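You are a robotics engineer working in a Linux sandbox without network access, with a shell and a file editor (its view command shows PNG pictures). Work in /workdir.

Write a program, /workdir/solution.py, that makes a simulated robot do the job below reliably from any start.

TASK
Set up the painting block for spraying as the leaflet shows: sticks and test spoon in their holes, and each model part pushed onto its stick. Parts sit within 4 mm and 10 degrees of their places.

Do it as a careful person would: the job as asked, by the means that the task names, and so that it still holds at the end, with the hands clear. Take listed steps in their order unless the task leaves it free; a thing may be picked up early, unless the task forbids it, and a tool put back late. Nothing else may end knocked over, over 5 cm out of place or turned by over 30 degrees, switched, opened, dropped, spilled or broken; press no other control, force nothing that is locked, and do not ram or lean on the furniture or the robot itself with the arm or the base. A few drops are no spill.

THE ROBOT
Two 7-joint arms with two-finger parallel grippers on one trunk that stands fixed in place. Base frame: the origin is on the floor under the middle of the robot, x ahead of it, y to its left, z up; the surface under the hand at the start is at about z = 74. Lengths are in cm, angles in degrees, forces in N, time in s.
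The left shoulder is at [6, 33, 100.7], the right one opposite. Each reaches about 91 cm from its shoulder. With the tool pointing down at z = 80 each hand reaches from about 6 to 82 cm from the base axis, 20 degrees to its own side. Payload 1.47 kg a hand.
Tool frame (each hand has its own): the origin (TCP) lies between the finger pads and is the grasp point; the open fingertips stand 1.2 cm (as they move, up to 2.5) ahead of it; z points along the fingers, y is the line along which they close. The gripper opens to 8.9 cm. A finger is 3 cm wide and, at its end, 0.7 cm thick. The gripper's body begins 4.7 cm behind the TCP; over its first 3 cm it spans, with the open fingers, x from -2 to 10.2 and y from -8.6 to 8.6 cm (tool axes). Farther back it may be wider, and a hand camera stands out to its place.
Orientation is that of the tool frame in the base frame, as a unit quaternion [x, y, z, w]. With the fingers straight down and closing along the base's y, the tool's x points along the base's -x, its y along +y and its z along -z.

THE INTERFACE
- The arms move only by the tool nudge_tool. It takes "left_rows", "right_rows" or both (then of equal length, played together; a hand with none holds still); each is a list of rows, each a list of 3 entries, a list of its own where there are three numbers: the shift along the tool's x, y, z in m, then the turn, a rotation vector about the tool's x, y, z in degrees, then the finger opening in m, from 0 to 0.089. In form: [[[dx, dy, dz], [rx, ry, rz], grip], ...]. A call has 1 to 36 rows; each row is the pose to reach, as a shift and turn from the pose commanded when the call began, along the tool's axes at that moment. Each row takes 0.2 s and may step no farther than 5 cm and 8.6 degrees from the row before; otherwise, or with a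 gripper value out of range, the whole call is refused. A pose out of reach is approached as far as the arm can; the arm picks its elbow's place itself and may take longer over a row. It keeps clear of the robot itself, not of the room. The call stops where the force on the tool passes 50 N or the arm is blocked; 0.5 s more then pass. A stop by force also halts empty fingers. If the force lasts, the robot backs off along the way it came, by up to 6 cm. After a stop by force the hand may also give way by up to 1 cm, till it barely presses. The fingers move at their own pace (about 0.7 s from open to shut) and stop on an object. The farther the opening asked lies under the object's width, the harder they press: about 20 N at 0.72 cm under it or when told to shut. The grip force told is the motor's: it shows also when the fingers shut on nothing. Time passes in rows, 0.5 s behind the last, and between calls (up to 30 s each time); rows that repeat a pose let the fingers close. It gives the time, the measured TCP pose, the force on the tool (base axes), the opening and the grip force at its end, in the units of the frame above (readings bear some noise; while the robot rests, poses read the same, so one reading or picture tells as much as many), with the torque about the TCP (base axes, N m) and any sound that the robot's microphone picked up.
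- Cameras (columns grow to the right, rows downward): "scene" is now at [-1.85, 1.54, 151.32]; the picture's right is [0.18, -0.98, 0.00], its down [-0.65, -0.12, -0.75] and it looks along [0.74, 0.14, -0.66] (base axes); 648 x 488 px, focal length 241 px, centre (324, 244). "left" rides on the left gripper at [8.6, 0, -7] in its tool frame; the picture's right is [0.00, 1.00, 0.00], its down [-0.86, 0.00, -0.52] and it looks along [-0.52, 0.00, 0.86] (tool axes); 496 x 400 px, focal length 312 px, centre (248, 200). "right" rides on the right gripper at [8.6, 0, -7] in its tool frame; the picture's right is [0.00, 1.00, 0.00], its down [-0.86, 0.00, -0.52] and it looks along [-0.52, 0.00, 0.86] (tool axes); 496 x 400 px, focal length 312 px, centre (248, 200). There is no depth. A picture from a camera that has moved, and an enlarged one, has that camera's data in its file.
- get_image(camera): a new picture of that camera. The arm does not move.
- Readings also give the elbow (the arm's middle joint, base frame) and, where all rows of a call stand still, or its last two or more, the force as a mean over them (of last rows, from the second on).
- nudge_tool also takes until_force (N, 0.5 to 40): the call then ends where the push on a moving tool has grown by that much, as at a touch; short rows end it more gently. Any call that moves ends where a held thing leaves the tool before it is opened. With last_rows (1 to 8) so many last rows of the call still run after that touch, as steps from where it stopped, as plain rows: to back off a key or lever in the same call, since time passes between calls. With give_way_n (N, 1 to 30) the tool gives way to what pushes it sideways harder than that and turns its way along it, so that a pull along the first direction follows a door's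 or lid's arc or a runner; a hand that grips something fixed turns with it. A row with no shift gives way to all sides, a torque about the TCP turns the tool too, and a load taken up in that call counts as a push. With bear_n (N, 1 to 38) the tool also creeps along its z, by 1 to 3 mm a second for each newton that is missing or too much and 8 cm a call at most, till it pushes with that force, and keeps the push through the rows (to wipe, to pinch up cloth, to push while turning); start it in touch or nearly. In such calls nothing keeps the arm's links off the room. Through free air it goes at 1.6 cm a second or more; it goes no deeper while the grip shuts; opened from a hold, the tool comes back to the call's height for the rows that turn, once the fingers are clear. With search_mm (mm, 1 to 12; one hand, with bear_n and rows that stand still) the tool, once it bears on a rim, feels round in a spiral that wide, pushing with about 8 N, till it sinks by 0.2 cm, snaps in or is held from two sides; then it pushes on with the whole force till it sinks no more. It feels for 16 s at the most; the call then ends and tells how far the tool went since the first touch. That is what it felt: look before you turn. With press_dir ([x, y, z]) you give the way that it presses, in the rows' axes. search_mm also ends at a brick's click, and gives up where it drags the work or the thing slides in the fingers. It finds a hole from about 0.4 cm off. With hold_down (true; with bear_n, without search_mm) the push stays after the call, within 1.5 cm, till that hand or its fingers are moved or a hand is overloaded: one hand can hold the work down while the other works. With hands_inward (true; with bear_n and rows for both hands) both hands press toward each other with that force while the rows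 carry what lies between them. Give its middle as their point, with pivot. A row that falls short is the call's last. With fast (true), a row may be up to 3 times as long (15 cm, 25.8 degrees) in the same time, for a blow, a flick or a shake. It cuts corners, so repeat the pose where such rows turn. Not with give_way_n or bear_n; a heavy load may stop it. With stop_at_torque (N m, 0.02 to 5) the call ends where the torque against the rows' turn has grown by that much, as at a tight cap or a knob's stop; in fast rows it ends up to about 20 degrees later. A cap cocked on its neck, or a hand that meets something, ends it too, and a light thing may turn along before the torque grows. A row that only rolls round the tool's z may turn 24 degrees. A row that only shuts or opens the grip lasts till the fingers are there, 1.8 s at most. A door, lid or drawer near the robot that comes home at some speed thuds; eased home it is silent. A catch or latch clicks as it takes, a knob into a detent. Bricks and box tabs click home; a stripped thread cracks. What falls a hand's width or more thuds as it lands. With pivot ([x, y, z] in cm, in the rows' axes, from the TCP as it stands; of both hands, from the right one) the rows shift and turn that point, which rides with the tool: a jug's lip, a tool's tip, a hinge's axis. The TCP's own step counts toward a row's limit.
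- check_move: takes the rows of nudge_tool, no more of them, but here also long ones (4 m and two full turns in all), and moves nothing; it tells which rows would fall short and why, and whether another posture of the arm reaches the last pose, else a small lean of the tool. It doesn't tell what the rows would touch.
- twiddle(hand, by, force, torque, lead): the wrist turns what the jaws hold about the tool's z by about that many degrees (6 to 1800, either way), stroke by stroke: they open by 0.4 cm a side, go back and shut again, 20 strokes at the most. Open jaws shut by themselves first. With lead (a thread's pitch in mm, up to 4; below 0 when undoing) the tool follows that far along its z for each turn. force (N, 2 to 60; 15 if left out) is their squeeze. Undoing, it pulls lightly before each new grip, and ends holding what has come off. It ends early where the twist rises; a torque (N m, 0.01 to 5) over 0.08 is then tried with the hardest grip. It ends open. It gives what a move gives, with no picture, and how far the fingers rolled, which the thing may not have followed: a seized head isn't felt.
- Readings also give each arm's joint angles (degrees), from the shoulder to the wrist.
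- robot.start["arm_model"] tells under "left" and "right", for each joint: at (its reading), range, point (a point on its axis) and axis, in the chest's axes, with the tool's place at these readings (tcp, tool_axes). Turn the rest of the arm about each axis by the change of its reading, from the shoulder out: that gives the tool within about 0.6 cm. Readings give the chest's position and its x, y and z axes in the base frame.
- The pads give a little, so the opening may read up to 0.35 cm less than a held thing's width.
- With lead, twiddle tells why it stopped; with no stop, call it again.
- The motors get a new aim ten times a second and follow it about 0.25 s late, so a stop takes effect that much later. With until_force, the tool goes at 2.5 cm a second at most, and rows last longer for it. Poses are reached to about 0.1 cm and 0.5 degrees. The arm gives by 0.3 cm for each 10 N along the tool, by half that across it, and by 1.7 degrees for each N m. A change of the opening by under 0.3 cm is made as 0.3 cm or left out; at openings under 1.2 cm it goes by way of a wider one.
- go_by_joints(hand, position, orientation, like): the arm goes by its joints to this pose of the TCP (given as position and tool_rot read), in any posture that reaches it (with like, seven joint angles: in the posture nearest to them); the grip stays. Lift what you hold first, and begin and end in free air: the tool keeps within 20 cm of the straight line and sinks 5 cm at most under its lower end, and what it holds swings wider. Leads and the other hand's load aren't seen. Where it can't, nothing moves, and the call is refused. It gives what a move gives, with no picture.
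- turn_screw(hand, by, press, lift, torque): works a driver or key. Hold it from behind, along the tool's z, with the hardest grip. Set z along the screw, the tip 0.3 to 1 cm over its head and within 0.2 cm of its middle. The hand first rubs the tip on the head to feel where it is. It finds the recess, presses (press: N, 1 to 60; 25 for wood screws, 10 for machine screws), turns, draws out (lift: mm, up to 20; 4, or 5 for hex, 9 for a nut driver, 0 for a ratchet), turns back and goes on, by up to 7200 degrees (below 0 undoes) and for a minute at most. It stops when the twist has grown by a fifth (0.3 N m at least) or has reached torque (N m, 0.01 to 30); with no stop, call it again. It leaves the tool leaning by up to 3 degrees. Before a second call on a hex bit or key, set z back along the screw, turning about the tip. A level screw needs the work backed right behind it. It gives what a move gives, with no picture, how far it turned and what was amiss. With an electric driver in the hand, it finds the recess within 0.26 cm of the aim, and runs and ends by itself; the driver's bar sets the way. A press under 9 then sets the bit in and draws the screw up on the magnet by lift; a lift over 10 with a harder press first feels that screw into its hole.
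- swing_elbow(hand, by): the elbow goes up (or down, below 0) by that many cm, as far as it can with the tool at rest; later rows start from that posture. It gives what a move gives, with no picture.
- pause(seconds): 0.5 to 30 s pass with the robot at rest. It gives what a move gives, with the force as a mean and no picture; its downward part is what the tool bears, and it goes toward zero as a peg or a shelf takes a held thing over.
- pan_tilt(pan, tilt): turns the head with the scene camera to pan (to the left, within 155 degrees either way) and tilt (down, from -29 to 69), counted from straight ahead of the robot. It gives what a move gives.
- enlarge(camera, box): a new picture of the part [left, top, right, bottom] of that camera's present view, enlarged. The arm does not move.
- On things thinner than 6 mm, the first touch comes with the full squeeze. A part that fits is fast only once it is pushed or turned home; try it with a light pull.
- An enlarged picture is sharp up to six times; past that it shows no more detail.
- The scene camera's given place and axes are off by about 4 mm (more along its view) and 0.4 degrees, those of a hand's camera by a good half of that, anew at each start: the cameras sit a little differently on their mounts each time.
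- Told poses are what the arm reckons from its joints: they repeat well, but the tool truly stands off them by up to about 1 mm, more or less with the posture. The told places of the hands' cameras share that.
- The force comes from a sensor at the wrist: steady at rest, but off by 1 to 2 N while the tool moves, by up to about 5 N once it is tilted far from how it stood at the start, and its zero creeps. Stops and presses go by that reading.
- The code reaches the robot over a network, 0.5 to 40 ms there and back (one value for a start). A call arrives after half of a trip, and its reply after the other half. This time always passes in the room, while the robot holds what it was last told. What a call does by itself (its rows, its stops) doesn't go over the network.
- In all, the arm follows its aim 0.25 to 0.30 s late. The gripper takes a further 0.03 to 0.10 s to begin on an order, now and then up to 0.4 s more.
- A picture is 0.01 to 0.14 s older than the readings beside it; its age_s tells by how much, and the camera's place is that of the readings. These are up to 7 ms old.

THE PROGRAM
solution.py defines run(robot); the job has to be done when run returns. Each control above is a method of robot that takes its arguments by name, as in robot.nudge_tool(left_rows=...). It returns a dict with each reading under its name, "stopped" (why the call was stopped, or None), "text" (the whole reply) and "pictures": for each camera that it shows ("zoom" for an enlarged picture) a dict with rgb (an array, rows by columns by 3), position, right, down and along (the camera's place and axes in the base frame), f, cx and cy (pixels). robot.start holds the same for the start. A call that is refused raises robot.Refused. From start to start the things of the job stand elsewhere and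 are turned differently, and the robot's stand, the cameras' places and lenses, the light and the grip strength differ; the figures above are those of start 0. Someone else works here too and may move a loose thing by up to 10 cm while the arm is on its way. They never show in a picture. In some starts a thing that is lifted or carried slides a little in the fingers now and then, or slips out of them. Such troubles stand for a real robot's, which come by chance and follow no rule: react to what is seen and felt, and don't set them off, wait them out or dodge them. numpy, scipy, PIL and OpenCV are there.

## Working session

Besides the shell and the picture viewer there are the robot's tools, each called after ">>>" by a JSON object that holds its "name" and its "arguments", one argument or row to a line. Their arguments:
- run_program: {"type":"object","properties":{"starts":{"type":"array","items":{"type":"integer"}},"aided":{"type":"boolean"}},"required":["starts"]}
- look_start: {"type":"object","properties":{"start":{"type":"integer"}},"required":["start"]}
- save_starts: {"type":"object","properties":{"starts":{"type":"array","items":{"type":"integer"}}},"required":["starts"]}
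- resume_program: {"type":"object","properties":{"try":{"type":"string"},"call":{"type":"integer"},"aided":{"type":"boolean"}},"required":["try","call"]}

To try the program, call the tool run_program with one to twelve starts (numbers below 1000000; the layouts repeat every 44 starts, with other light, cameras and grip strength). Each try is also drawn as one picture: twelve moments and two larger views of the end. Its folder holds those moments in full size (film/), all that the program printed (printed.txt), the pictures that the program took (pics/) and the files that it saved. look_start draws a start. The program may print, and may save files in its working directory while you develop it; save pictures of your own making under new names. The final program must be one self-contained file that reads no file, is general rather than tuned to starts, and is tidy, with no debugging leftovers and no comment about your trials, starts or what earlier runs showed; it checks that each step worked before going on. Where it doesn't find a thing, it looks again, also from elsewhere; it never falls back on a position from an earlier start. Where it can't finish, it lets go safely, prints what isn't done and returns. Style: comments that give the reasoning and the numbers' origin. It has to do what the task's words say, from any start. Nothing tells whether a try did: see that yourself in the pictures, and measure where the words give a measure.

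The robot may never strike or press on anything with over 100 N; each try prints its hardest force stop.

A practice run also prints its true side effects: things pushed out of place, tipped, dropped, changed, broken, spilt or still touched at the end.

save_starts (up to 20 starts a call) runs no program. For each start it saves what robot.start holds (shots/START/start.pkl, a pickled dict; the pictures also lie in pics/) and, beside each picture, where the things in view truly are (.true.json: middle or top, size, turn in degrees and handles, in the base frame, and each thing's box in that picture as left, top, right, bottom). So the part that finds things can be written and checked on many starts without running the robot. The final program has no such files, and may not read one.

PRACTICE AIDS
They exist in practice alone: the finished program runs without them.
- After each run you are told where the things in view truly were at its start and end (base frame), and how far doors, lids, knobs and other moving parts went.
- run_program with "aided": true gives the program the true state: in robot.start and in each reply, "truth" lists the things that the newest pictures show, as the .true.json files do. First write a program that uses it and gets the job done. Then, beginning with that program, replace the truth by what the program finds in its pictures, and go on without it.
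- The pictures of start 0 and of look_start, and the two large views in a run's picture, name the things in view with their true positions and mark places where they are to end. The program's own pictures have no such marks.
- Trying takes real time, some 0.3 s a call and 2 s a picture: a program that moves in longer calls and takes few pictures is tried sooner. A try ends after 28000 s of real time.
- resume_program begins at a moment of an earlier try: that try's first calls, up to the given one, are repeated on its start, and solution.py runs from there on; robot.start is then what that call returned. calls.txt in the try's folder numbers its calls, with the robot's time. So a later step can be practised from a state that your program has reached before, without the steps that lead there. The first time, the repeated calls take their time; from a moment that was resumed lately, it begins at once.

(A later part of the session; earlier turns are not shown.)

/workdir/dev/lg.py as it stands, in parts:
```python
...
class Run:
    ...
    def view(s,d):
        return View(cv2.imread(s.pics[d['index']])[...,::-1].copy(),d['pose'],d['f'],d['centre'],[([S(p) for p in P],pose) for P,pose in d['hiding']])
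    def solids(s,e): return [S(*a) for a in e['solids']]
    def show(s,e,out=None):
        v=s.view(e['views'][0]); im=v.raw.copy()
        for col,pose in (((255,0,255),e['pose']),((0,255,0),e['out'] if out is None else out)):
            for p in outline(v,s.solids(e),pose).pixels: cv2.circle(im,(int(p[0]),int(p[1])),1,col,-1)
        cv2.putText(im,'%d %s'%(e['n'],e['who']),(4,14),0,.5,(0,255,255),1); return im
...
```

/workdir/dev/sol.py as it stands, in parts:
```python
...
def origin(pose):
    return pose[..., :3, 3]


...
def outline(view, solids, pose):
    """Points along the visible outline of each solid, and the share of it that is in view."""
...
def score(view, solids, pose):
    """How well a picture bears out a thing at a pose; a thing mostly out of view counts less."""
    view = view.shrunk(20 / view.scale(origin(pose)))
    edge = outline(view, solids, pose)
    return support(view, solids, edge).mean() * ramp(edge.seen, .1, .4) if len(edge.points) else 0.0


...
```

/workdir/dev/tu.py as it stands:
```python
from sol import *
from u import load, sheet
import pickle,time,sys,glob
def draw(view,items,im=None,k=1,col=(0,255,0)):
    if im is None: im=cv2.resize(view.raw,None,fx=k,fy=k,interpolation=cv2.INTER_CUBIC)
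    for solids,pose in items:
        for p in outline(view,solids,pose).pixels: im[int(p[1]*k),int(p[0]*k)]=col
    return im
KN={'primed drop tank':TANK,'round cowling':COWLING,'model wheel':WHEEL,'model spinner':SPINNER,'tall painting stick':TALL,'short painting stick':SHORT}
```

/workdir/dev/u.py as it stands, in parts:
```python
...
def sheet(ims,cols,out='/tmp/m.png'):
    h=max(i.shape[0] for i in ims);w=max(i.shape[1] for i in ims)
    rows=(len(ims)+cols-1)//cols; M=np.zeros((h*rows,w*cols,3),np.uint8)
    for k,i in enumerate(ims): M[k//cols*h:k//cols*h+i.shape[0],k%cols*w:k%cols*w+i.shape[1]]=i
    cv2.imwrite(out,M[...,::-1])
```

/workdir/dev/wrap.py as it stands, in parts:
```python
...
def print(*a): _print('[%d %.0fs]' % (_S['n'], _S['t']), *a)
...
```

>>> {"name": "run_program", "arguments": {
  "starts": [1,6,7,8,10,11,15,19],
  "aided": true
}}

```text
start 1: the program ran to its end; ended at 1051 s after 552 calls; force stops 0; side effects: none; picture: runs/017_start1/film.png
truly, at the start (base frame, cm): painting block middle [63.6, 11.0, 75.8], turned -167.0 degrees; short painting stick middle [44.8, 40.6, 78.8], turned -81.0 degrees; model wheel middle [51.0, 24.2, 74.7], turned 49.0 degrees; short painting stick middle [45.4, 36.4, 78.9], turned -81.0 degrees; model spinner middle [45.6, 6.0, 75.4], turned -84.0 degrees; short painting stick middle [46.1, 32.2, 78.9], turned -81.0 degrees; model wheel middle [45.4, -12.4, 74.7], turned -25.0 degrees; short painting stick middle [49.0, 41.3, 78.9], turned -81.0 degrees; model spinner middle [51.7, -1.4, 75.4], turned 141.0 degrees; tall painting stick middle [50.3, 32.7, 80.8], turned -81.0 degrees; primed drop tank middle [81.0, -13.1, 75.1], turned -95.0 degrees; tall painting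 stick middle [53.3, 41.8, 80.8], turned -81.0 degrees; round cowling middle [70.6, -4.2, 75.1], turned 52.0 degrees; tall painting stick middle [53.9, 37.6, 80.8], turned -81.0 degrees; primed drop tank middle [71.8, -12.3, 75.1], turned -41.0 degrees; tall painting stick middle [54.5, 33.3, 80.8], turned -81.0 degrees
truly, at the end (base frame, cm): painting block middle [63.6, 11.0, 75.8], turned -167.0 degrees; short painting stick middle [55.7, 12.2, 79.0], turned -88.0 degrees; model wheel middle [61.5, 13.7, 82.8], turned -125.0 degrees; short painting stick middle [67.0, 14.9, 79.0], turned -58.0 degrees; model spinner middle [55.7, 12.1, 83.2], turned 129.0 degrees; short painting stick middle [61.4, 13.6, 79.0], turned 6.0 degrees; model wheel middle [72.9, 16.0, 82.8], turned 29.0 degrees; model spinner middle [66.9, 15.0, 83.2], turned -176.0 degrees; tall painting stick middle [57.2, 6.4, 81.0], turned -169.0 degrees; primed drop tank middle [87.5, -6.4, 75.1], turned -57.0 degrees; round cowling middle [57.3, 6.4, 86.9], turned 60.0 degrees; tall painting stick middle [68.5, 8.9, 81.0], turned 12.0 degrees; primed drop tank middle [74.4, 10.0, 86.9], turned -77.0 degrees; tall painting stick middle [62.8, 7.7, 81.0], turned -60.0 degrees; round cowling middle [68.7, 8.8, 86.9], turned -3.0 degrees; test spoon middle [50.1, 33.1, 80.3], turned -80.0 degrees
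                                                                                                                                                                                                                                                                                                                                                                                                                                                                                                                                                                                                                                                                                                                                                                                                                                                                                                                                                                                                                                                                                                                                                                                                                                                                                                                                                                                                                                                                                                                                                                                                                                                                                                                                                                                                                                                                                                                                                                                                                                                                                                                                                                                                                                                                                                                                                                                                                                                                                                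                                                              
real 2150 cpu 563 calls 552 pics 194

start 6: the program ran to its end; ended at 1129 s after 559 calls; force stops 0; side effects: none; picture: runs/017_start6/film.png
truly, at the start (base frame, cm): painting block middle [67.6, 4.0, 75.8], turned -81.0 degrees; short painting stick middle [49.3, 31.6, 78.8], turned -91.0 degrees; model wheel middle [48.3, -22.7, 74.7], turned 95.0 degrees; short painting stick middle [49.3, 27.4, 78.9], turned -91.0 degrees; model spinner middle [52.2, 8.5, 75.4], turned -64.0 degrees; short painting stick middle [49.2, 23.1, 78.9], turned -91.0 degrees; model wheel middle [64.8, -14.4, 74.7], turned -56.0 degrees; short painting stick middle [53.6, 31.6, 78.9], turned -91.0 degrees; model spinner middle [54.2, 17.1, 75.4], turned -31.0 degrees; tall painting stick middle [53.5, 22.9, 80.8], turned -91.0 degrees; primed drop tank middle [52.1, -12.6, 75.1], turned -42.0 degrees; tall painting stick middle [57.9, 31.5, 80.8], turned -91.0 degrees; round cowling middle [51.6, 0.1, 75.1], turned 39.0 degrees; tall painting stick middle [57.8, 27.2, 80.8], turned -91.0 degrees; primed drop tank middle [90.2, -23.1, 75.1], turned -17.0 degrees; tall painting stick middle [57.8, 22.9, 80.8], turned -91.0 degrees
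truly, at the end (base frame, cm): painting block middle [67.6, 4.0, 75.8], turned -81.0 degrees; short painting stick middle [64.8, 2.0, 79.0], turned -32.0 degrees; model wheel middle [64.8, 2.1, 82.8], turned -122.0 degrees; short painting stick middle [63.9, 7.8, 79.0], turned -172.0 degrees; model spinner middle [52.2, 8.5, 75.4], turned -64.0 degrees; short painting stick middle [63.1, 13.5, 79.1], turned -162.0 degrees; model wheel middle [64.8, -14.4, 74.7], turned -56.0 degrees; short painting stick middle [65.7, -3.7, 79.0], turned -161.0 degrees; model spinner middle [63.9, 7.8, 83.2], turned 55.0 degrees; tall painting stick middle [71.5, -3.0, 81.0], turned -33.0 degrees; primed drop tank middle [68.8, 14.5, 86.9], turned 9.0 degrees; tall painting stick middle [70.7, 2.8, 81.0], turned 140.0 degrees; round cowling middle [69.9, 8.4, 86.9], turned 129.0 degrees; tall painting stick middle [68.9, 14.4, 81.0], turned 57.0 degrees; primed drop tank middle [70.7, 2.7, 86.9], turned 9.0 degrees; tall painting stick middle [69.9, 8.5, 81.0], turned -151.0 degrees
                                                                                                                                                                                                                                                                                                                                                                                                                                                                                                                                                                                                                                                                                                                                                                                                                                                                                                                                                                                                                                                                                                                                                                                                                                                                                                                                                                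                                                                                                                                                                                                                                                                                                                                                                                                                                                                                                                                                                                                                                                                                                                                                                                                                                                                                                                                                                                                                                                                                                                                                                                              
real 1943 cpu 353 calls 559 pics 186

start 7: the program ran to its end; ended at 1125 s after 582 calls; force stops 0; side effects: none; picture: runs/017_start7/film.png
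truly, at the start (base frame, cm): painting block middle [53.8, 21.0, 75.8], turned -90.0 degrees; short painting stick middle [34.9, 46.6, 78.8], turned -92.0 degrees; model wheel middle [49.2, -0.1, 74.7], turned -35.0 degrees; short painting stick middle [34.7, 42.4, 78.9], turned -92.0 degrees; model spinner middle [62.1, -2.3, 75.4], turned 64.0 degrees; short painting stick middle [34.5, 38.1, 78.9], turned -92.0 degrees; model wheel middle [37.4, -0.3, 74.7], turned -129.0 degrees; short painting stick middle [39.2, 46.5, 78.9], turned -92.0 degrees; model spinner middle [37.0, 23.2, 75.4], turned -46.0 degrees; tall painting stick middle [38.8, 37.8, 80.8], turned -92.0 degrees; primed drop tank middle [38.9, 7.2, 75.1], turned 41.0 degrees; tall painting stick middle [43.4, 46.2, 80.8], turned -92.0 degrees; round cowling middle [42.6, 15.2, 75.1], turned 136.0 degrees; tall painting stick middle [43.2, 41.9, 80.8], turned -92.0 degrees; primed drop tank middle [62.0, 8.4, 75.1], turned 89.0 degrees; tall painting stick middle [43.1, 37.6, 80.8], turned -92.0 degrees
truly, at the end (base frame, cm): painting block middle [53.8, 21.0, 75.8], turned -90.0 degrees; short painting stick middle [50.9, 19.4, 79.0], turned 90.0 degrees; model wheel middle [51.2, -0.6, 74.8], turned -32.0 degrees; short painting stick middle [50.9, 13.6, 79.0], turned 90.0 degrees; model spinner middle [51.0, 25.4, 83.2], turned -166.0 degrees; short painting stick middle [50.9, 25.3, 79.0], turned -163.0 degrees; model wheel middle [51.0, 19.3, 82.8], turned 22.0 degrees; short painting stick middle [50.8, 31.0, 79.0], turned 149.0 degrees; model spinner middle [50.9, 13.7, 83.2], turned -5.0 degrees; tall painting stick middle [56.9, 13.5, 81.0], turned -78.0 degrees; primed drop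 tank middle [56.6, 30.8, 86.9], turned 0.0 degrees; tall painting stick middle [56.7, 19.3, 81.0], turned 19.0 degrees; round cowling middle [56.9, 25.5, 86.9], turned -105.0 degrees; tall painting stick middle [56.7, 30.9, 81.0], turned -92.0 degrees; primed drop tank middle [56.8, 19.3, 86.9], turned -1.0 degrees; tall painting stick middle [56.8, 25.4, 81.0], turned 19.0 degrees
                                                                                                                                                                                                                                                                                                                                                                                                                                                                                                                                                                                                                                                                                                                                                                                                                                                                                                                                                                                                                                                                                                                                                                                                                                                                                                                                                                                                                                                                                                                                                                                                                                                                                                                                                                                                                                                                                                                                                                                                                                                                                              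                                                                                                                                                                                                                                                                                                                                                                                                                                                                
real 1924 cpu 310 calls 582 pics 183

start 8: the program ran to its end; ended at 1119 s after 486 calls; force stops 0; side effects: none; picture: runs/017_start8/film.png
truly, at the start (base frame, cm): painting block middle [70.6, 1.5, 75.8], turned 93.0 degrees; short painting stick middle [60.5, 30.5, 78.8], turned -102.0 degrees; model wheel middle [42.7, 5.7, 74.7], turned 17.0 degrees; short painting stick middle [59.6, 26.3, 78.9], turned -102.0 degrees; model spinner middle [53.3, 20.9, 75.4], turned 165.0 degrees; short painting stick middle [58.8, 22.1, 78.9], turned -102.0 degrees; model wheel middle [62.7, -17.3, 74.7], turned -37.0 degrees; short painting stick middle [64.7, 29.6, 78.9], turned -102.0 degrees; model spinner middle [46.1, 26.0, 75.4], turned -167.0 degrees; tall painting stick middle [62.9, 21.1, 80.8], turned -102.0 degrees; primed drop tank middle [82.3, -22.7, 75.1], turned 137.0 degrees; tall painting stick middle [68.9, 28.7, 80.8], turned -102.0 degrees; round cowling middle [57.0, 13.0, 75.1], turned -106.0 degrees; tall painting stick middle [68.0, 24.5, 80.8], turned -102.0 degrees; primed drop tank middle [51.9, -2.2, 75.1], turned 123.0 degrees; tall painting stick middle [67.1, 20.2, 80.8], turned -102.0 degrees
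truly, at the end (base frame, cm): painting block middle [70.6, 1.5, 75.8], turned 93.0 degrees; short painting stick middle [73.2, 9.0, 79.0], turned -142.0 degrees; model wheel middle [73.6, 3.2, 82.8], turned 135.0 degrees; model spinner middle [73.3, 9.0, 83.2], turned 87.0 degrees; model wheel middle [62.7, -17.3, 74.7], turned -37.0 degrees; short painting stick middle [64.5, 29.6, 78.8], turned -102.0 degrees; tall painting stick middle [67.2, 8.7, 81.0], turned 93.0 degrees; primed drop tank middle [67.6, 3.2, 86.9], turned -177.0 degrees; tall painting stick middle [68.3, -8.5, 81.0], turned 138.0 degrees; round cowling middle [67.7, -3.2, 86.9], turned -30.0 degrees; tall painting stick middle [67.7, -3.0, 81.0], turned -45.0 degrees; primed drop tank middle [68.4, -8.4, 86.9], turned -177.0 degrees; tall painting stick middle [67.6, 3.1, 81.0], turned -157.0 degrees; round cowling middle [50.0, 0.2, 75.1], turned -179.0 degrees; test spoon middle [69.8, 12.6, 80.5], turned 94.0 degrees; acrylic bottle middle [45.2, -42.5, 77.9], turned -90.0 degrees
                                                                                                                                                                                                                                                                                                                                                                                                                                                                                                                                                                                                                                                                                                                                                                                                                                                                                                                                                                                                                                                                                                                                                                                                                                                                                                                                                                          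                                                                                                                                                                                                                                                                                                                                                                                                                                                                                                                                                                                                                                                                                                                                                                                                                                                                                                                                                                                                                                                                                                                                                                                   
real 3297 cpu 1681 calls 486 pics 160

start 10: the program ran to its end; ended at 1163 s after 593 calls; force stops 0; side effects: none; picture: runs/017_start10/film.png
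truly, at the start (base frame, cm): painting block middle [68.5, 0.6, 75.8], turned -85.0 degrees; short painting stick middle [59.3, 28.0, 78.8], turned -91.0 degrees; model wheel middle [51.2, -12.7, 74.7], turned 5.0 degrees; short painting stick middle [59.3, 23.7, 78.9], turned -91.0 degrees; model spinner middle [68.0, -17.0, 75.4], turned -88.0 degrees; short painting stick middle [59.2, 19.4, 78.9], turned -91.0 degrees; model wheel middle [54.6, -2.8, 74.7], turned -56.0 degrees; short painting stick middle [63.6, 28.0, 78.9], turned -91.0 degrees; model spinner middle [53.1, 2.7, 75.4], turned -89.0 degrees; tall painting stick middle [63.5, 19.3, 80.8], turned -91.0 degrees; primed drop tank middle [80.8, -7.3, 75.1], turned 80.0 degrees; tall painting stick middle [67.9, 27.8, 80.8], turned -91.0 degrees; round cowling middle [60.3, -21.5, 75.1], turned -35.0 degrees; tall painting stick middle [67.8, 23.5, 80.8], turned -91.0 degrees; primed drop tank middle [78.7, -22.3, 75.1], turned -149.0 degrees; tall painting stick middle [67.8, 19.2, 80.8], turned -91.0 degrees
truly, at the end (base frame, cm): painting block middle [68.5, 0.6, 75.8], turned -85.0 degrees; short painting stick middle [65.6, -1.2, 79.0], turned -37.0 degrees; model wheel middle [65.5, -1.2, 82.8], turned 74.0 degrees; short painting stick middle [65.1, 4.6, 79.0], turned 19.0 degrees; model spinner middle [65.1, 4.7, 83.2], turned 169.0 degrees; short painting stick middle [64.6, 10.3, 79.0], turned -117.0 degrees; model wheel middle [51.8, -0.2, 74.8], turned -62.0 degrees; short painting stick middle [66.2, -7.0, 79.0], turned -137.0 degrees; model spinner middle [53.1, 2.7, 75.4], turned -89.0 degrees; tall painting stick middle [72.2, -6.6, 81.0], turned -34.0 degrees; primed drop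 tank middle [70.4, 10.7, 86.9], turned 5.0 degrees; tall painting stick middle [71.6, -0.9, 81.0], turned 144.0 degrees; round cowling middle [70.8, 5.3, 86.9], turned -74.0 degrees; tall painting stick middle [70.5, 10.7, 81.0], turned -74.0 degrees; primed drop tank middle [71.6, -1.0, 86.9], turned 5.0 degrees; tall painting stick middle [71.0, 5.2, 81.0], turned -130.0 degrees
                                                                                                                                                                                                                                                                                                                                                                                                                                                                                                                                                                                                                                                                                                                                                                                                                                                                                                                                                                                                                                                                                                                                                                                                                                                                                                                                                                                                                                                                                                                                                                                                                                                                                                                                                                                                                                                                                                                                                                                                                                                                                               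                                                                                                                                                                                                                                                                                                                                                                                                                                                               
real 1955 cpu 346 calls 593 pics 192

start 11: the program ran to its end; ended at 772 s after 387 calls; force stops 0; side effects: sp spoon is still touched; picture: runs/017_start11/film.png
truly, at the start (base frame, cm): painting block middle [73.2, 17.8, 75.8], turned -25.0 degrees; short painting stick middle [68.1, 42.1, 78.8], turned -100.0 degrees; model wheel middle [54.9, 24.1, 74.7], turned 110.0 degrees; short painting stick middle [67.4, 37.9, 78.9], turned -100.0 degrees; model spinner middle [84.9, -7.4, 75.4], turned -83.0 degrees; short painting stick middle [66.6, 33.7, 78.9], turned -100.0 degrees; model wheel middle [73.0, -4.0, 74.7], turned -127.0 degrees; short painting stick middle [72.4, 41.4, 78.9], turned -100.0 degrees; model spinner middle [73.7, -10.3, 75.4], turned -173.0 degrees; tall painting stick middle [70.8, 32.9, 80.8], turned -100.0 degrees; primed drop tank middle [83.2, 0.1, 75.1], turned -136.0 degrees; tall painting stick middle [76.6, 40.6, 80.8], turned -100.0 degrees; round cowling middle [61.8, -15.7, 75.1], turned -54.0 degrees; tall painting stick middle [75.8, 36.3, 80.8], turned -100.0 degrees; primed drop tank middle [56.5, -7.0, 75.1], turned -60.0 degrees; tall painting stick middle [75.0, 32.1, 80.8], turned -100.0 degrees
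truly, at the end (base frame, cm): painting block middle [73.2, 17.8, 75.8], turned -25.0 degrees; short painting stick middle [68.2, 42.0, 78.8], turned -101.0 degrees; model wheel middle [54.9, 24.1, 74.7], turned 110.0 degrees; short painting stick middle [67.3, 37.8, 78.8], turned -101.0 degrees; model spinner middle [84.9, -7.4, 75.4], turned -83.0 degrees; short painting stick middle [66.6, 33.6, 78.8], turned -101.0 degrees; model wheel middle [73.0, -4.0, 74.7], turned -127.0 degrees; short painting stick middle [72.4, 41.2, 78.8], turned -101.0 degrees; model spinner middle [73.7, -10.3, 75.4], turned -173.0 degrees; tall painting stick middle [81.3, 17.3, 81.0], turned -15.0 degrees; primed drop tank middle [56.9, 0.1, 75.1], turned 40.0 degrees; tall painting stick middle [65.2, 24.7, 81.0], turned 104.0 degrees; round cowling middle [81.4, 17.2, 86.9], turned -1.0 degrees; tall painting stick middle [70.8, 22.4, 81.0], turned -126.0 degrees; primed drop tank middle [65.1, 24.7, 86.9], turned 65.0 degrees; tall painting stick middle [75.9, 19.9, 81.0], turned -115.0 degrees
                                                                                                                                                                                                                                                                                                                                                                                                                                                                                                                                                                                                                                                                                                                                                                                                                                                                                                                                                                                                                                                                                                                                                                                                                                                                                                                                                 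                                                                                                                                                                                                                                                                                                                                                                                                                                                                                                                                                                                                                                                                                                                                                                                                                                                                                                                                                                                                                                                                                                                                                                                                             
real 1417 cpu 294 calls 387 pics 128

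start 15: the program ran to its end; ended at 1570 s after 763 calls; force stops 0; side effects: none; picture: runs/017_start15/film.png
truly, at the start (base frame, cm): painting block middle [69.8, 9.9, 75.8], turned -90.0 degrees; short painting stick middle [59.4, 37.9, 78.8], turned -93.0 degrees; model wheel middle [80.0, -9.2, 74.7], turned -52.0 degrees; short painting stick middle [59.2, 33.7, 78.9], turned -93.0 degrees; model spinner middle [57.4, -7.4, 75.4], turned -164.0 degrees; short painting stick middle [59.0, 29.4, 78.9], turned -93.0 degrees; model wheel middle [59.8, 23.3, 74.7], turned -39.0 degrees; short painting stick middle [63.7, 37.8, 78.9], turned -93.0 degrees; model spinner middle [51.0, 16.2, 75.4], turned 29.0 degrees; tall painting stick middle [63.2, 29.1, 80.8], turned -93.0 degrees; primed drop tank middle [66.6, -9.3, 75.1], turned -94.0 degrees; tall painting stick middle [67.9, 37.5, 80.8], turned -93.0 degrees; round cowling middle [52.8, 2.3, 75.1], turned 63.0 degrees; tall painting stick middle [67.7, 33.2, 80.8], turned -93.0 degrees; primed drop tank middle [89.1, -19.7, 75.1], turned -28.0 degrees; tall painting stick middle [67.5, 28.9, 80.8], turned -93.0 degrees
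truly, at the end (base frame, cm): painting block middle [69.8, 9.9, 75.8], turned -90.0 degrees; short painting stick middle [66.9, 8.2, 79.0], turned -41.0 degrees; model wheel middle [80.0, -9.2, 74.7], turned -52.0 degrees; short painting stick middle [66.7, 14.1, 79.0], turned -10.0 degrees; model spinner middle [66.6, 14.0, 83.2], turned -34.0 degrees; short painting stick middle [66.7, 19.9, 79.0], turned -131.0 degrees; model wheel middle [67.0, 8.1, 82.8], turned 95.0 degrees; short painting stick middle [66.8, 2.5, 79.0], turned -159.0 degrees; model spinner middle [51.8, 0.0, 75.4], turned 32.0 degrees; tall painting stick middle [73.0, 2.6, 81.0], turned -41.0 degrees; primed drop tank middle [72.6, 19.8, 86.9], turned 1.0 degrees; tall painting stick middle [72.7, 8.4, 81.0], turned 125.0 degrees; round cowling middle [73.0, 14.3, 86.9], turned 5.0 degrees; tall painting stick middle [72.6, 19.9, 81.0], turned 98.0 degrees; primed drop tank middle [72.7, 8.5, 86.9], turned 0.0 degrees; tall painting stick middle [72.9, 14.2, 81.0], turned -117.0 degrees
                                                                                                                                                                                                                                                                                                                                                                                                                                                                                                                                                                                                                                                                                                                                                                                                                                                                                                                                                                                                                                                                                                                                                                                                                                                                                                                                                                    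                                                                                                                                                                                                                                                                                                                                                                                                                                                                                                                                                                                                                                                                                                                                                                                                                                                                                                                                                                                                                                                                                                                                                                                          
real 2657 cpu 536 calls 763 pics 243

start 19: the program ran to its end; ended at 718 s after 423 calls; force stops 0; side effects: none; picture: runs/017_start19/film.png
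truly, at the start (base frame, cm): painting block middle [61.0, 7.3, 75.8], turned -101.0 degrees; short painting stick middle [51.0, 37.1, 78.8], turned -90.0 degrees; model wheel middle [44.9, 17.3, 74.7], turned 135.0 degrees; short painting stick middle [50.9, 32.8, 78.9], turned -90.0 degrees; model spinner middle [75.3, 16.2, 75.4], turned 76.0 degrees; short painting stick middle [50.9, 28.5, 78.9], turned -90.0 degrees; model wheel middle [61.3, -18.0, 74.7], turned -176.0 degrees; short painting stick middle [55.3, 37.1, 78.9], turned -90.0 degrees; model spinner middle [45.9, -8.4, 75.4], turned 173.0 degrees; tall painting stick middle [55.2, 28.4, 80.8], turned -90.0 degrees; primed drop tank middle [68.5, -16.6, 75.1], turned 82.0 degrees; tall painting stick middle [59.5, 37.0, 80.8], turned -90.0 degrees; round cowling middle [46.4, 1.6, 75.1], turned -107.0 degrees; tall painting stick middle [59.5, 32.7, 80.8], turned -90.0 degrees; primed drop tank middle [74.1, 0.2, 75.1], turned -54.0 degrees; tall painting stick middle [59.5, 28.4, 80.8], turned -90.0 degrees
truly, at the end (base frame, cm): painting block middle [61.0, 7.3, 75.8], turned -101.0 degrees; short painting stick middle [51.1, 27.5, 77.3], turned -154.0 degrees; model wheel middle [44.9, 17.3, 74.7], turned 135.0 degrees; short painting stick middle [58.8, 12.0, 79.1], turned -22.0 degrees; model spinner middle [48.7, 10.1, 75.4], turned -86.0 degrees; short painting stick middle [60.0, 17.7, 79.0], turned -143.0 degrees; model wheel middle [61.3, -18.0, 74.7], turned -176.0 degrees; short painting stick middle [55.1, 36.9, 78.8], turned -91.0 degrees; model spinner middle [45.9, -8.4, 75.4], turned 173.0 degrees; tall painting stick middle [63.5, 5.3, 81.0], turned -102.0 degrees;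 primed drop tank middle [63.6, 5.4, 86.9], turned -11.0 degrees; tall painting stick middle [62.6, -0.4, 81.0], turned 8.0 degrees; round cowling middle [64.4, 11.0, 86.9], turned 116.0 degrees; tall painting stick middle [65.8, 16.7, 81.0], turned 80.0 degrees; primed drop tank middle [65.7, 16.8, 86.9], turned -11.0 degrees; tall painting stick middle [64.6, 10.9, 81.0], turned 8.0 degrees
                                                                                                                                                                                                                                                                                                                                                                                                                                                                                                                                                                                                                                                                                                                                                                                                                                                                                                                                                                                                                                                                                                                                                                                                                                                                                                                                                                                                                                                                                                                                                                                                                                                                                                                                                                                                                                                                                                                                                                                                                                                                                    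                                                                                                                                                                                                                                                                                                                                                                                                                                                                          
real 1262 cpu 177 calls 423 pics 141
```

```bash
cd /workdir/runs; cat > ../dev/sm.sh <<'E'
#!/bin/bash
# sm.sh run : troubles only
grep -vE '^\[[0-9]+ [0-9]+s\]   (locate|grip|fixture|hole|touch)|mount (right|left)|TRUE|^ *$' /workdir/runs/$1/printed.txt | grep -vE '>> nudge_tool (stopped: )?.*(touch|push).*F' | cut -c1-${2:-200}
E
chmod +x ../dev/sm.sh; ../dev/sm.sh 017_start1
```

```text
[31 63s] survey [('wheel', 50.9, 24.2, 0), ('wheel', 45.4, -12.3, 0), ('spinn', 57.5, 42.5, 0), ('drop ', 71.6, -12.2, 0), ('cowli', 54.7, -8.7, 0), ('cowli', 70.5, -4.2, 0), ('spinn', 51.6, -1.3, 0),
[31 63s] PICK tall stick [53.2  41.88 74.6 ] left cost 0.7 tilt -10 w 0.6 -> ('block', 'tall stick 1') cpu 34
[55 125s] PICK tall stick [53.86 37.78 74.61] left cost 0.2 tilt -0 w 0.6 -> ('block', 'tall stick 2') cpu 40
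[78 159s] PICK tall stick [54.48 33.63 74.62] left cost 0.0 tilt 0 w 0.6 -> ('block', 'tall stick 3') cpu 46
[101 191s] PICK tall stick [50.27 32.97 74.6 ] left cost 0.2 tilt 0 w 0.6 -> ('block', 'tall stick 4') cpu 51
[124 224s] PICK drop tank [ 71.56 -12.19  74.  ] left cost 1.8 tilt -26 w 2.3 -> ('block', 'drop tank 1') cpu 58
[147 259s] PICK cowling [54.69 -8.72 74.  ] left cost 0.0 tilt -5 w 3.8 -> ('block', 'cowling 1') cpu 64
[170 293s] PICK drop tank [ 80.84 -12.97  74.  ] right cost 21.4 tilt -15 w 2.3 -> ('block', 'drop tank 2') cpu 141
[181 342s]    >> nudge_tool heard: thud | stopped in row 7 (right hand): the held thing left the tool; the commanded pose is now the measured one F [-0.1, -0.2, -0.5] w 0.0
[184 346s] drop tank 2: the drop tank has left the fingers
[189 354s] survey [('wheel', 50.9, 24.2, 0), ('wheel', 45.4, -12.3, 0), ('cowli', 70.5, -4.2, 0), ('spinn', 51.6, -1.3, 0), ('spinn', 45.6, 6.0, 0), ('drop ', 87.3, -6.2, 0)]
[189 354s] drop tank 2: no hand can bring a drop tank there
[191 354s] survey [('wheel', 50.9, 24.2, 0), ('wheel', 45.4, -12.3, 0), ('cowli', 70.5, -4.2, 0), ('spinn', 51.6, -1.3, 0), ('spinn', 45.6, 6.0, 0), ('drop ', 87.4, -6.1, 0)]
[191 354s] drop tank 2: no hand can bring a drop tank there
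[193 354s] survey [('wheel', 50.9, 24.2, 0), ('wheel', 45.4, -12.3, 0), ('cowli', 70.5, -4.2, 0), ('spinn', 51.6, -1.3, 0), ('spinn', 45.6, 6.0, 0), ('drop ', 87.4, -6.2, 0)]
[193 354s] drop tank 2: no hand can bring a drop tank there
[195 354s] survey [('wheel', 50.9, 24.2, 0), ('wheel', 45.4, -12.3, 0), ('cowli', 70.5, -4.2, 0), ('spinn', 51.6, -1.3, 0), ('spinn', 45.6, 6.0, 0), ('drop ', 87.3, -6.2, 0)]
[195 354s] PICK cowling [70.48 -4.16 74.  ] right cost 0.5 tilt -5 w 3.8 -> ('block', 'cowling 2') cpu 396
[217 493s] PICK test spoon [49.55 37.1  74.62] left cost 1.6 tilt 5 w 0.6 -> ('block', 'test spoon 1') cpu 402
[231 519s] test spoon 1: the block is no longer where it was
[254 550s] survey [('wheel', 50.9, 24.2, 0), ('wheel', 45.4, -12.3, 0), ('spinn', 51.6, -1.3, 0), ('spinn', 45.6, 6.0, 0), ('drop ', 87.4, -6.2, 0)]
[254 550s] PICK test spoon [50.14 32.87 74.62] left cost 1.6 tilt 4 w 0.6 -> ('block', 'test spoon 1') cpu 434
[267 590s] test spoon 1: the block is no longer where it was
[290 622s] survey [('wheel', 50.9, 24.2, 0), ('wheel', 45.4, -12.3, 0), ('spinn', 51.6, -1.3, 0), ('spinn', 45.5, 6.0, 0), ('drop ', 87.4, -6.2, 0)]
[290 622s] PICK test spoon [50.08 32.84 74.62] left cost 1.7 tilt 2 w 0.6 -> ('block', 'test spoon 1') cpu 470
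[304 667s] test spoon 1: the block is no longer where it was
[322 693s] survey [('wheel', 50.9, 24.2, 0), ('wheel', 45.4, -12.3, 0), ('spinn', 51.6, -1.3, 0), ('spinn', 45.5, 6.0, 0), ('drop ', 87.4, -6.2, 0)]
[322 693s] PICK test spoon [50.11 32.87 74.62] left cost 1.6 tilt 4 w 0.6 -> ('block', 'test spoon 1') cpu 496
[336 730s] test spoon 1: the block is no longer where it was
[359 759s] survey [('wheel', 50.9, 24.2, 0), ('wheel', 45.4, -12.3, 0), ('spinn', 51.6, -1.3, 0), ('spinn', 45.6, 6.0, 0), ('drop ', 87.3, -6.2, 0)]
[359 759s] PICK short stick [48.88 41.14 74.62] left cost 1.8 tilt 5 w 0.6 -> ('block', 'short stick 1') cpu 525
[382 810s] PICK short stick [45.39 36.5  74.61] left cost 0.2 tilt -5 w 0.6 -> ('block', 'short stick 2') cpu 531
[407 847s] PICK short stick [45.99 32.31 74.62] left cost 0.2 tilt 5 w 0.6 -> ('block', 'short stick 3') cpu 536
[430 880s] PICK short stick [44.68 40.58 74.62] left cost 0.0 tilt 5 w 0.6 -> ('block', 'short stick 4') cpu 542
[453 911s] PICK wheel [ 45.4  -12.33  74.  ] left cost 0.3 tilt -5 w 3.4 -> ('block', 'wheel 1') cpu 547
[478 946s] PICK spinner [51.64 -1.3  74.  ] left cost 0.4 tilt -0 w 2.6 -> ('block', 'spinner 1') cpu 551
[501 974s] PICK wheel [50.94 24.24 74.  ] left cost 0.8 tilt 10 w 3.4 -> ('block', 'wheel 2') cpu 555
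[525 1007s] PICK spinner [45.56  6.03 74.  ] left cost 0.4 tilt -0 w 2.6 -> ('block', 'spinner 2') cpu 560
real 2150 cpu 563 calls 552 pics 194
```

```bash
cd /workdir/runs; for s in 6 7 8 10 11 15 19; do echo "== $s"; ../dev/sm.sh 017_start$s 170 | grep -v survey | grep -vE "PICK.*cost [0-4]\..*block" ; done
```

```text
== 6
[32 66s] PICK cowling [80.21 12.25 74.  ] left cost 1.3 tilt -20 w 3.8 -> ('TABLE', array([52.1 ,  8.97, 76.93])) cpu 28
[37 96s] clearing the way: the cowling is no longer where it was
[183 335s] PICK drop tank [ 90.21 -22.97  74.  ] right cost 12.0 tilt -39 w 2.3 -> ('TABLE', array([52.27, -0.62, 77.42])) cpu 98
[399 711s] wheel 1: the block is no longer where it was
[423 780s] wheel 1: the block is no longer where it was
[448 849s] wheel 1: the block is no longer where it was
[476 929s] wheel 1: the block is no longer where it was
[537 1042s] PICK spinner [80.08 -8.04 74.  ] right cost 5.8 tilt -32 w 2.6 -> ('block', 'spinner 2') cpu 292
[541 1053s] spinner 2: the spinner is no longer where it was
[544 1058s] PICK spinner [80.08 -8.05 74.  ] right cost 5.7 tilt -32 w 2.6 -> ('block', 'spinner 2') cpu 308
[546 1077s] spinner 2: the spinner is no longer where it was
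[549 1081s] PICK spinner [80.1  -8.07 74.  ] right cost 5.6 tilt -32 w 2.6 -> ('block', 'spinner 2') cpu 323
[551 1101s] spinner 2: the spinner is no longer where it was
[554 1105s] PICK spinner [80.12 -8.08 74.  ] right cost 5.5 tilt -32 w 2.6 -> ('block', 'spinner 2') cpu 339
[556 1125s] spinner 2: the spinner is no longer where it was
real 1943 cpu 353 calls 559 pics 186
== 7
[33 66s] PICK drop tank [62.05  8.49 74.  ] right cost 8.4 tilt -10 w 7.7 -> ('TABLE', array([55.31, -4.68, 75.9 ])) cpu 31
[251 422s] test spoon 1: the block is no longer where it was
[406 732s] wheel 1: the block is no longer where it was
[434 810s] wheel 1: the block is no longer where it was
[462 890s] wheel 1: the block is no longer where it was
[491 964s] wheel 1: the block is no longer where it was
real 1924 cpu 310 calls 582 pics 183
== 8
[211 368s] cowling 2: the block is no longer where it was
[238 442s] cowling 2: the block is no longer where it was
[265 514s] cowling 2: the block is no longer where it was
[292 587s] cowling 2: the block is no longer where it was
[331 674s] short stick 1: no hand can bring a short stick there
[335 710s] short stick 1: no hand can bring a short stick there
[337 710s] short stick 1: no hand can bring a short stick there
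[339 710s] short stick 1: no hand can bring a short stick there
[341 710s] PICK short stick [58.73 22.36 74.59] right cost 10.4 tilt -20 w 0.6 -> ('block', 'short stick 2') cpu 1581
[364 867s] PICK short stick [59.6  26.43 74.64] left cost 8.0 tilt -15 w 0.6 -> ('block', 'short stick 3') cpu 1624
[411 983s] PICK spinner [46.13 26.1  74.  ] right cost 9.9 tilt -10 w 2.6 -> ('block', 'spinner 1') cpu 1657
real 3297 cpu 1681 calls 486 pics 160
== 10
[34 70s] PICK drop tank [80.57 -7.38 74.  ] right cost 11.0 tilt 24 w 2.3 -> ('TABLE', array([51.54, 11.26, 77.44])) cpu 33
[200 354s] PICK drop tank [ 78.5  -22.26  74.  ] right cost 1.0 tilt -15 w 2.3 -> ('TABLE', array([51.73, 10.75, 76.94])) cpu 85
[266 471s] PICK test spoon [63.51 23.56 74.6 ] left cost 0.6 tilt -5 w 0.6 -> ('stand', 'tall stick 1') cpu 111
[291 520s] PICK test spoon [63.36 19.39 74.62] right cost 7.2 tilt -28 w 0.6 -> ('block', 'test spoon 1') cpu 122
[429 755s] wheel 1: the block is no longer where it was
[457 829s] wheel 1: the block is no longer where it was
[485 909s] wheel 1: the block is no longer where it was
[514 981s] wheel 1: the block is no longer where it was
[573 1083s] PICK spinner [ 80.1  -12.12  74.  ] right cost 5.6 tilt -32 w 2.6 -> ('block', 'spinner 2') cpu 285
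[575 1087s] spinner 2: the spinner is no longer where it was
[578 1091s] PICK spinner [ 80.09 -12.12  74.  ] right cost 6.1 tilt -32 w 2.6 -> ('block', 'spinner 2') cpu 300
[580 1111s] spinner 2: the spinner is no longer where it was
[583 1115s] PICK spinner [ 80.11 -12.12  74.  ] right cost 6.2 tilt -32 w 2.6 -> ('block', 'spinner 2') cpu 316
[585 1135s] spinner 2: the spinner is no longer where it was
[588 1140s] PICK spinner [ 80.07 -12.11  74.  ] right cost 5.9 tilt -32 w 2.6 -> ('block', 'spinner 2') cpu 332
[590 1158s] spinner 2: the spinner is no longer where it was
real 1955 cpu 346 calls 593 pics 192
== 11
[176 296s] PICK drop tank [83.04  0.04 74.  ] right cost 7.8 tilt -40 w 2.3 -> ('TABLE', array([56.76,  0.34, 77.23])) cpu 86
[194 352s] PICK drop tank [56.77  0.   74.  ] left cost 5.5 tilt 16 w 2.3 -> ('block', 'drop tank 2') cpu 90
[208 379s] drop tank 2: the block is no longer where it was
[222 406s] PICK drop tank [56.68 -0.05 74.  ] left cost 5.5 tilt 16 w 2.3 -> ('block', 'drop tank 2') cpu 119
[235 449s] drop tank 2: the block is no longer where it was
[249 476s] PICK drop tank [56.75 -0.04 74.  ] left cost 5.5 tilt 16 w 2.3 -> ('block', 'drop tank 2') cpu 146
[262 518s] drop tank 2: the block is no longer where it was
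[299 599s] PICK test spoon [71.65 36.92 74.6 ] left cost 18.0 tilt -26 w 0.6 -> ('block', 'test spoon 1') cpu 243
[311 648s] test spoon 1: the block is no longer where it was
[329 678s] PICK test spoon [70.81 32.68 74.6 ] left cost 17.3 tilt -24 w 0.6 -> ('block', 'test spoon 1') cpu 278
[342 723s] test spoon 1: the block is no longer where it was
Traceback (most recent call last):
  File "solution.py", line 1535, in attempt
    action(*arguments)
    ~~~~~~^^^^^^^^^^^^
  File "solution.py", line 1500, in fill
    self.carry(plan, slot)
    ~~~~~~~~~~^^^^^^^^^^^^
  File "solution.py", line 1609, in g
    say(self, *a); return f(self, *a, **k)
                          ~^^^^^^^^^^^^^^^
  File "solution.py", line 1486, in carry
    self.mount(plan.arm, plan.place, slot) if slot else self.set_down(plan.arm, plan.place)
    ~~~~~~~~~~^^^^^^^^^^^^^^^^^^^^^^^^^^^^
  File "solution.py", line 1405, in mount
    self.check_fixture(arm, slot.fixture)
    ~~~~~~~~~~~~~~~~~~^^^^^^^^^^^^^^^^^^^
  File "solution.py", line 1604, in g
    r = f(self, *a, **k); _S['old'] = old; say(self, r, *a); return r
  File "solution.py", line 1287, in check_fixture
    raise Trouble(f'the {fixture.name} is no longer where it was')
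<run_path>.Trouble: the block is no longer where it was
During handling of the above exception, another exception occurred:
Traceback (most recent call last):
  File "solution.py", line 1636, in run
    try: _run(_Spy(robot))
         ~~~~^^^^^^^^^^^^^
  File "solution.py", line 1551, in run
    Job(robot).work()
    ~~~~~~~~~~~~~~~^^
  File "solution.py", line 1546, in work
    self.attempt(slot, self.fill, slot)
    ~~~~~~~~~~~~^^^^^^^^^^^^^^^^^^^^^^^
  File "solution.py", line 1538, in attempt
    self.recover()
    ~~~~~~~~~~~~^^
  File "solution.py", line 1519, in recover
    self.put_away(arm)
    ~~~~~~~~~~~~~^^^^^
  File "solution.py", line 1531, in put_away
    self.mount(arm, place, slot) if slot else self.set_down(arm, place)
    ~~~~~~~~~~^^^^^^^^^^^^^^^^^^
  File "solution.py", line 1427, in mount
    raise Trouble(f'the {thing.kind.name} stops on the rim')
<run_path>.Trouble: the test spoon stops on the rim
real 1417 cpu 294 calls 387 pics 128
== 15
[156 280s] cowling 1: the cowling is no longer where it was
[185 344s] PICK drop tank [ 88.97 -19.57  74.  ] right cost 10.9 tilt -56 w 2.3 -> ('block', 'drop tank 2') cpu 123
[197 396s] drop tank 2: the block is no longer where it was
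[262 520s] PICK test spoon [63.53 33.61 74.61] left cost 5.9 tilt 16 w 0.6 -> ('block', 'test spoon 1') cpu 166
[275 547s] test spoon 1: the block is no longer where it was
[293 573s] PICK test spoon [63.38 29.33 74.6 ] left cost 5.9 tilt 16 w 0.6 -> ('block', 'test spoon 1') cpu 198
[305 612s] test spoon 1: the block is no longer where it was
[327 643s] PICK test spoon [63.37 29.3  74.6 ] left cost 5.9 tilt 19 w 0.6 -> ('block', 'test spoon 1') cpu 231
[339 681s] test spoon 1: the block is no longer where it was
[361 711s] PICK test spoon [63.35 29.32 74.61] left cost 5.9 tilt 16 w 0.6 -> ('block', 'test spoon 1') cpu 263
[373 750s] test spoon 1: the block is no longer where it was
[499 969s] wheel 1: the block is no longer where it was
[525 1032s] wheel 1: the block is no longer where it was
[552 1102s] wheel 1: the block is no longer where it was
[579 1168s] wheel 1: the block is no longer where it was
[655 1306s] spinner 2: the block is no longer where it was
[685 1375s] spinner 2: the block is no longer where it was
[716 1447s] spinner 2: the block is no longer where it was
[747 1536s] spinner 2: the block is no longer where it was
real 2657 cpu 536 calls 763 pics 243
== 19
[33 66s] PICK drop tank [73.88  0.18 74.  ] left cost 1.2 tilt -20 w 2.3 -> ('TABLE', array([ 52.77, -13.8 ,  76.98])) cpu 25
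[51 116s] PICK spinner [75.19 16.09 74.  ] left cost 0.2 tilt -10 w 2.6 -> ('TABLE', array([48.71, 10.21, 76.87])) cpu 30
[246 419s] cowling 2: the block is no longer where it was
[408 696s] short stick 3: the short stick stops on the rim
Traceback (most recent call last):
  File "solution.py", line 1535, in attempt
    action(*arguments)
    ~~~~~~^^^^^^^^^^^^
  File "solution.py", line 1500, in fill
    self.carry(plan, slot)
    ~~~~~~~~~~^^^^^^^^^^^^
  File "solution.py", line 1609, in g
    say(self, *a); return f(self, *a, **k)
                          ~^^^^^^^^^^^^^^^
  File "solution.py", line 1486, in carry
    self.mount(plan.arm, plan.place, slot) if slot else self.set_down(plan.arm, plan.place)
    ~~~~~~~~~~^^^^^^^^^^^^^^^^^^^^^^^^^^^^
  File "solution.py", line 1427, in mount
    raise Trouble(f'the {thing.kind.name} stops on the rim')
<run_path>.Trouble: the short stick stops on the rim
During handling of the above exception, another exception occurred:
Traceback (most recent call last):
  File "solution.py", line 1636, in run
    try: _run(_Spy(robot))
         ~~~~^^^^^^^^^^^^^
  File "solution.py", line 1551, in run
    Job(robot).work()
    ~~~~~~~~~~~~~~~^^
  File "solution.py", line 1546, in work
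    self.attempt(slot, self.fill, slot)
    ~~~~~~~~~~~~^^^^^^^^^^^^^^^^^^^^^^^
  File "solution.py", line 1538, in attempt
    self.recover()
    ~~~~~~~~~~~~^^
  File "solution.py", line 1519, in recover
    self.put_away(arm)
    ~~~~~~~~~~~~~^^^^^
  File "solution.py", line 1531, in put_away
    self.mount(arm, place, slot) if slot else self.set_down(arm, place)
    ~~~~~~~~~~^^^^^^^^^^^^^^^^^^
  File "solution.py", line 1431, in mount
    self.let_go(arm)
    ~~~~~~~~~~~^^^^^
  File "solution.py", line 1443, in let_go
    raise Trouble(f'the {thing.kind.name} is not where the fingers left it')
<run_path>.Trouble: the short stick is not where the fingers left it
real 1262 cpu 177 calls 423 pics 141
```

```bash
cd /workdir/runs; for s in 1 6 7 8 10 11 15 19; do echo "== $s"; grep -h "fixture.*block" 017_start$s/printed.txt | awk '{printf "%s ", $4}'; echo; done; cd ../dev; cat > /tmp/a.py <<'E'
from lg import *
ims=[]
for run,n in (('017_start1',231),('017_start6',399),('017_start7',251),('017_start8',211),('017_start11',208),('017_start15',197),('017_start15',655),('017_start19',246)):
    r=Run(run); e=[e for e in r.fits if e['n']==n][0]; ims.append(r.show(e)); v=r.view(e['views'][0]); S_=r.solids(e)
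    print(run,n,score(v,S_,e['out']),outline(v,S_,e['out']).seen, origin(e['out']))
sheet(ims,4)
E
OMP_NUM_THREADS=1 python3 /tmp/a.py 2>&1 || (cp /tmp/a.py a.py; OMP_NUM_THREADS=1 python3 a.py)
```

```text
== 1
0.80 0.78 0.77 0.79 0.75 0.80 0.85 0.80 0.78 0.76 0.80 0.80 0.47 0.74 0.77 0.78 
== 6
0.77 0.84 0.84 0.75 0.83 0.84 0.84 0.74 0.76 0.78 0.81 0.76 0.74 0.69 0.47 
== 7
0.80 0.79 0.79 0.56 0.82 0.78 0.82 0.73 0.85 0.74 0.82 0.79 0.75 0.68 0.73 0.61 
== 8
0.81 0.78 0.76 0.77 0.85 0.81 0.80 0.62 0.85 0.83 0.82 0.81 0.78 0.54 
== 10
0.83 0.85 0.83 0.73 0.83 0.80 0.83 0.83 0.85 0.77 0.79 0.75 0.74 0.86 0.56 
== 11
0.78 0.82 0.80 0.73 0.84 0.86 0.75 
== 15
0.84 0.88 0.84 0.78 0.74 0.82 0.76 0.77 0.76 0.82 0.78 0.78 0.86 0.68 
== 19
0.83 0.78 0.79 0.81 0.84 0.80 0.82 0.45 0.82 0.75 0.80 0.74 
Traceback (most recent call last):
  File "/tmp/a.py", line 1, in <module>
    from lg import *
ModuleNotFoundError: No module named 'lg'
017_start1 231 0.2658137723581114 0.19850746268656716 [63.48 11.06 74.  ]
017_start6 399 0.39260575486652877 0.2537313432835821 [67.65  4.12 74.  ]
017_start7 251 0.31315265225029826 0.20913107511045656 [53.86 21.02 74.01]
017_start8 211 0.37730082869529713 0.25 [70.54  1.52 73.99]
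017_start11 208 0.20554360130481292 0.17581047381546136 [73.15 17.74 73.98]
017_start15 197 0.05980055058735241 0.12743628185907047 [69.79  9.97 74.  ]
017_start15 655 0.24799292844577425 0.18832116788321168 [69.76  9.89 74.01]
017_start19 246 0.4366745775104028 0.2644415917843389 [60.9   7.27 73.99]
```

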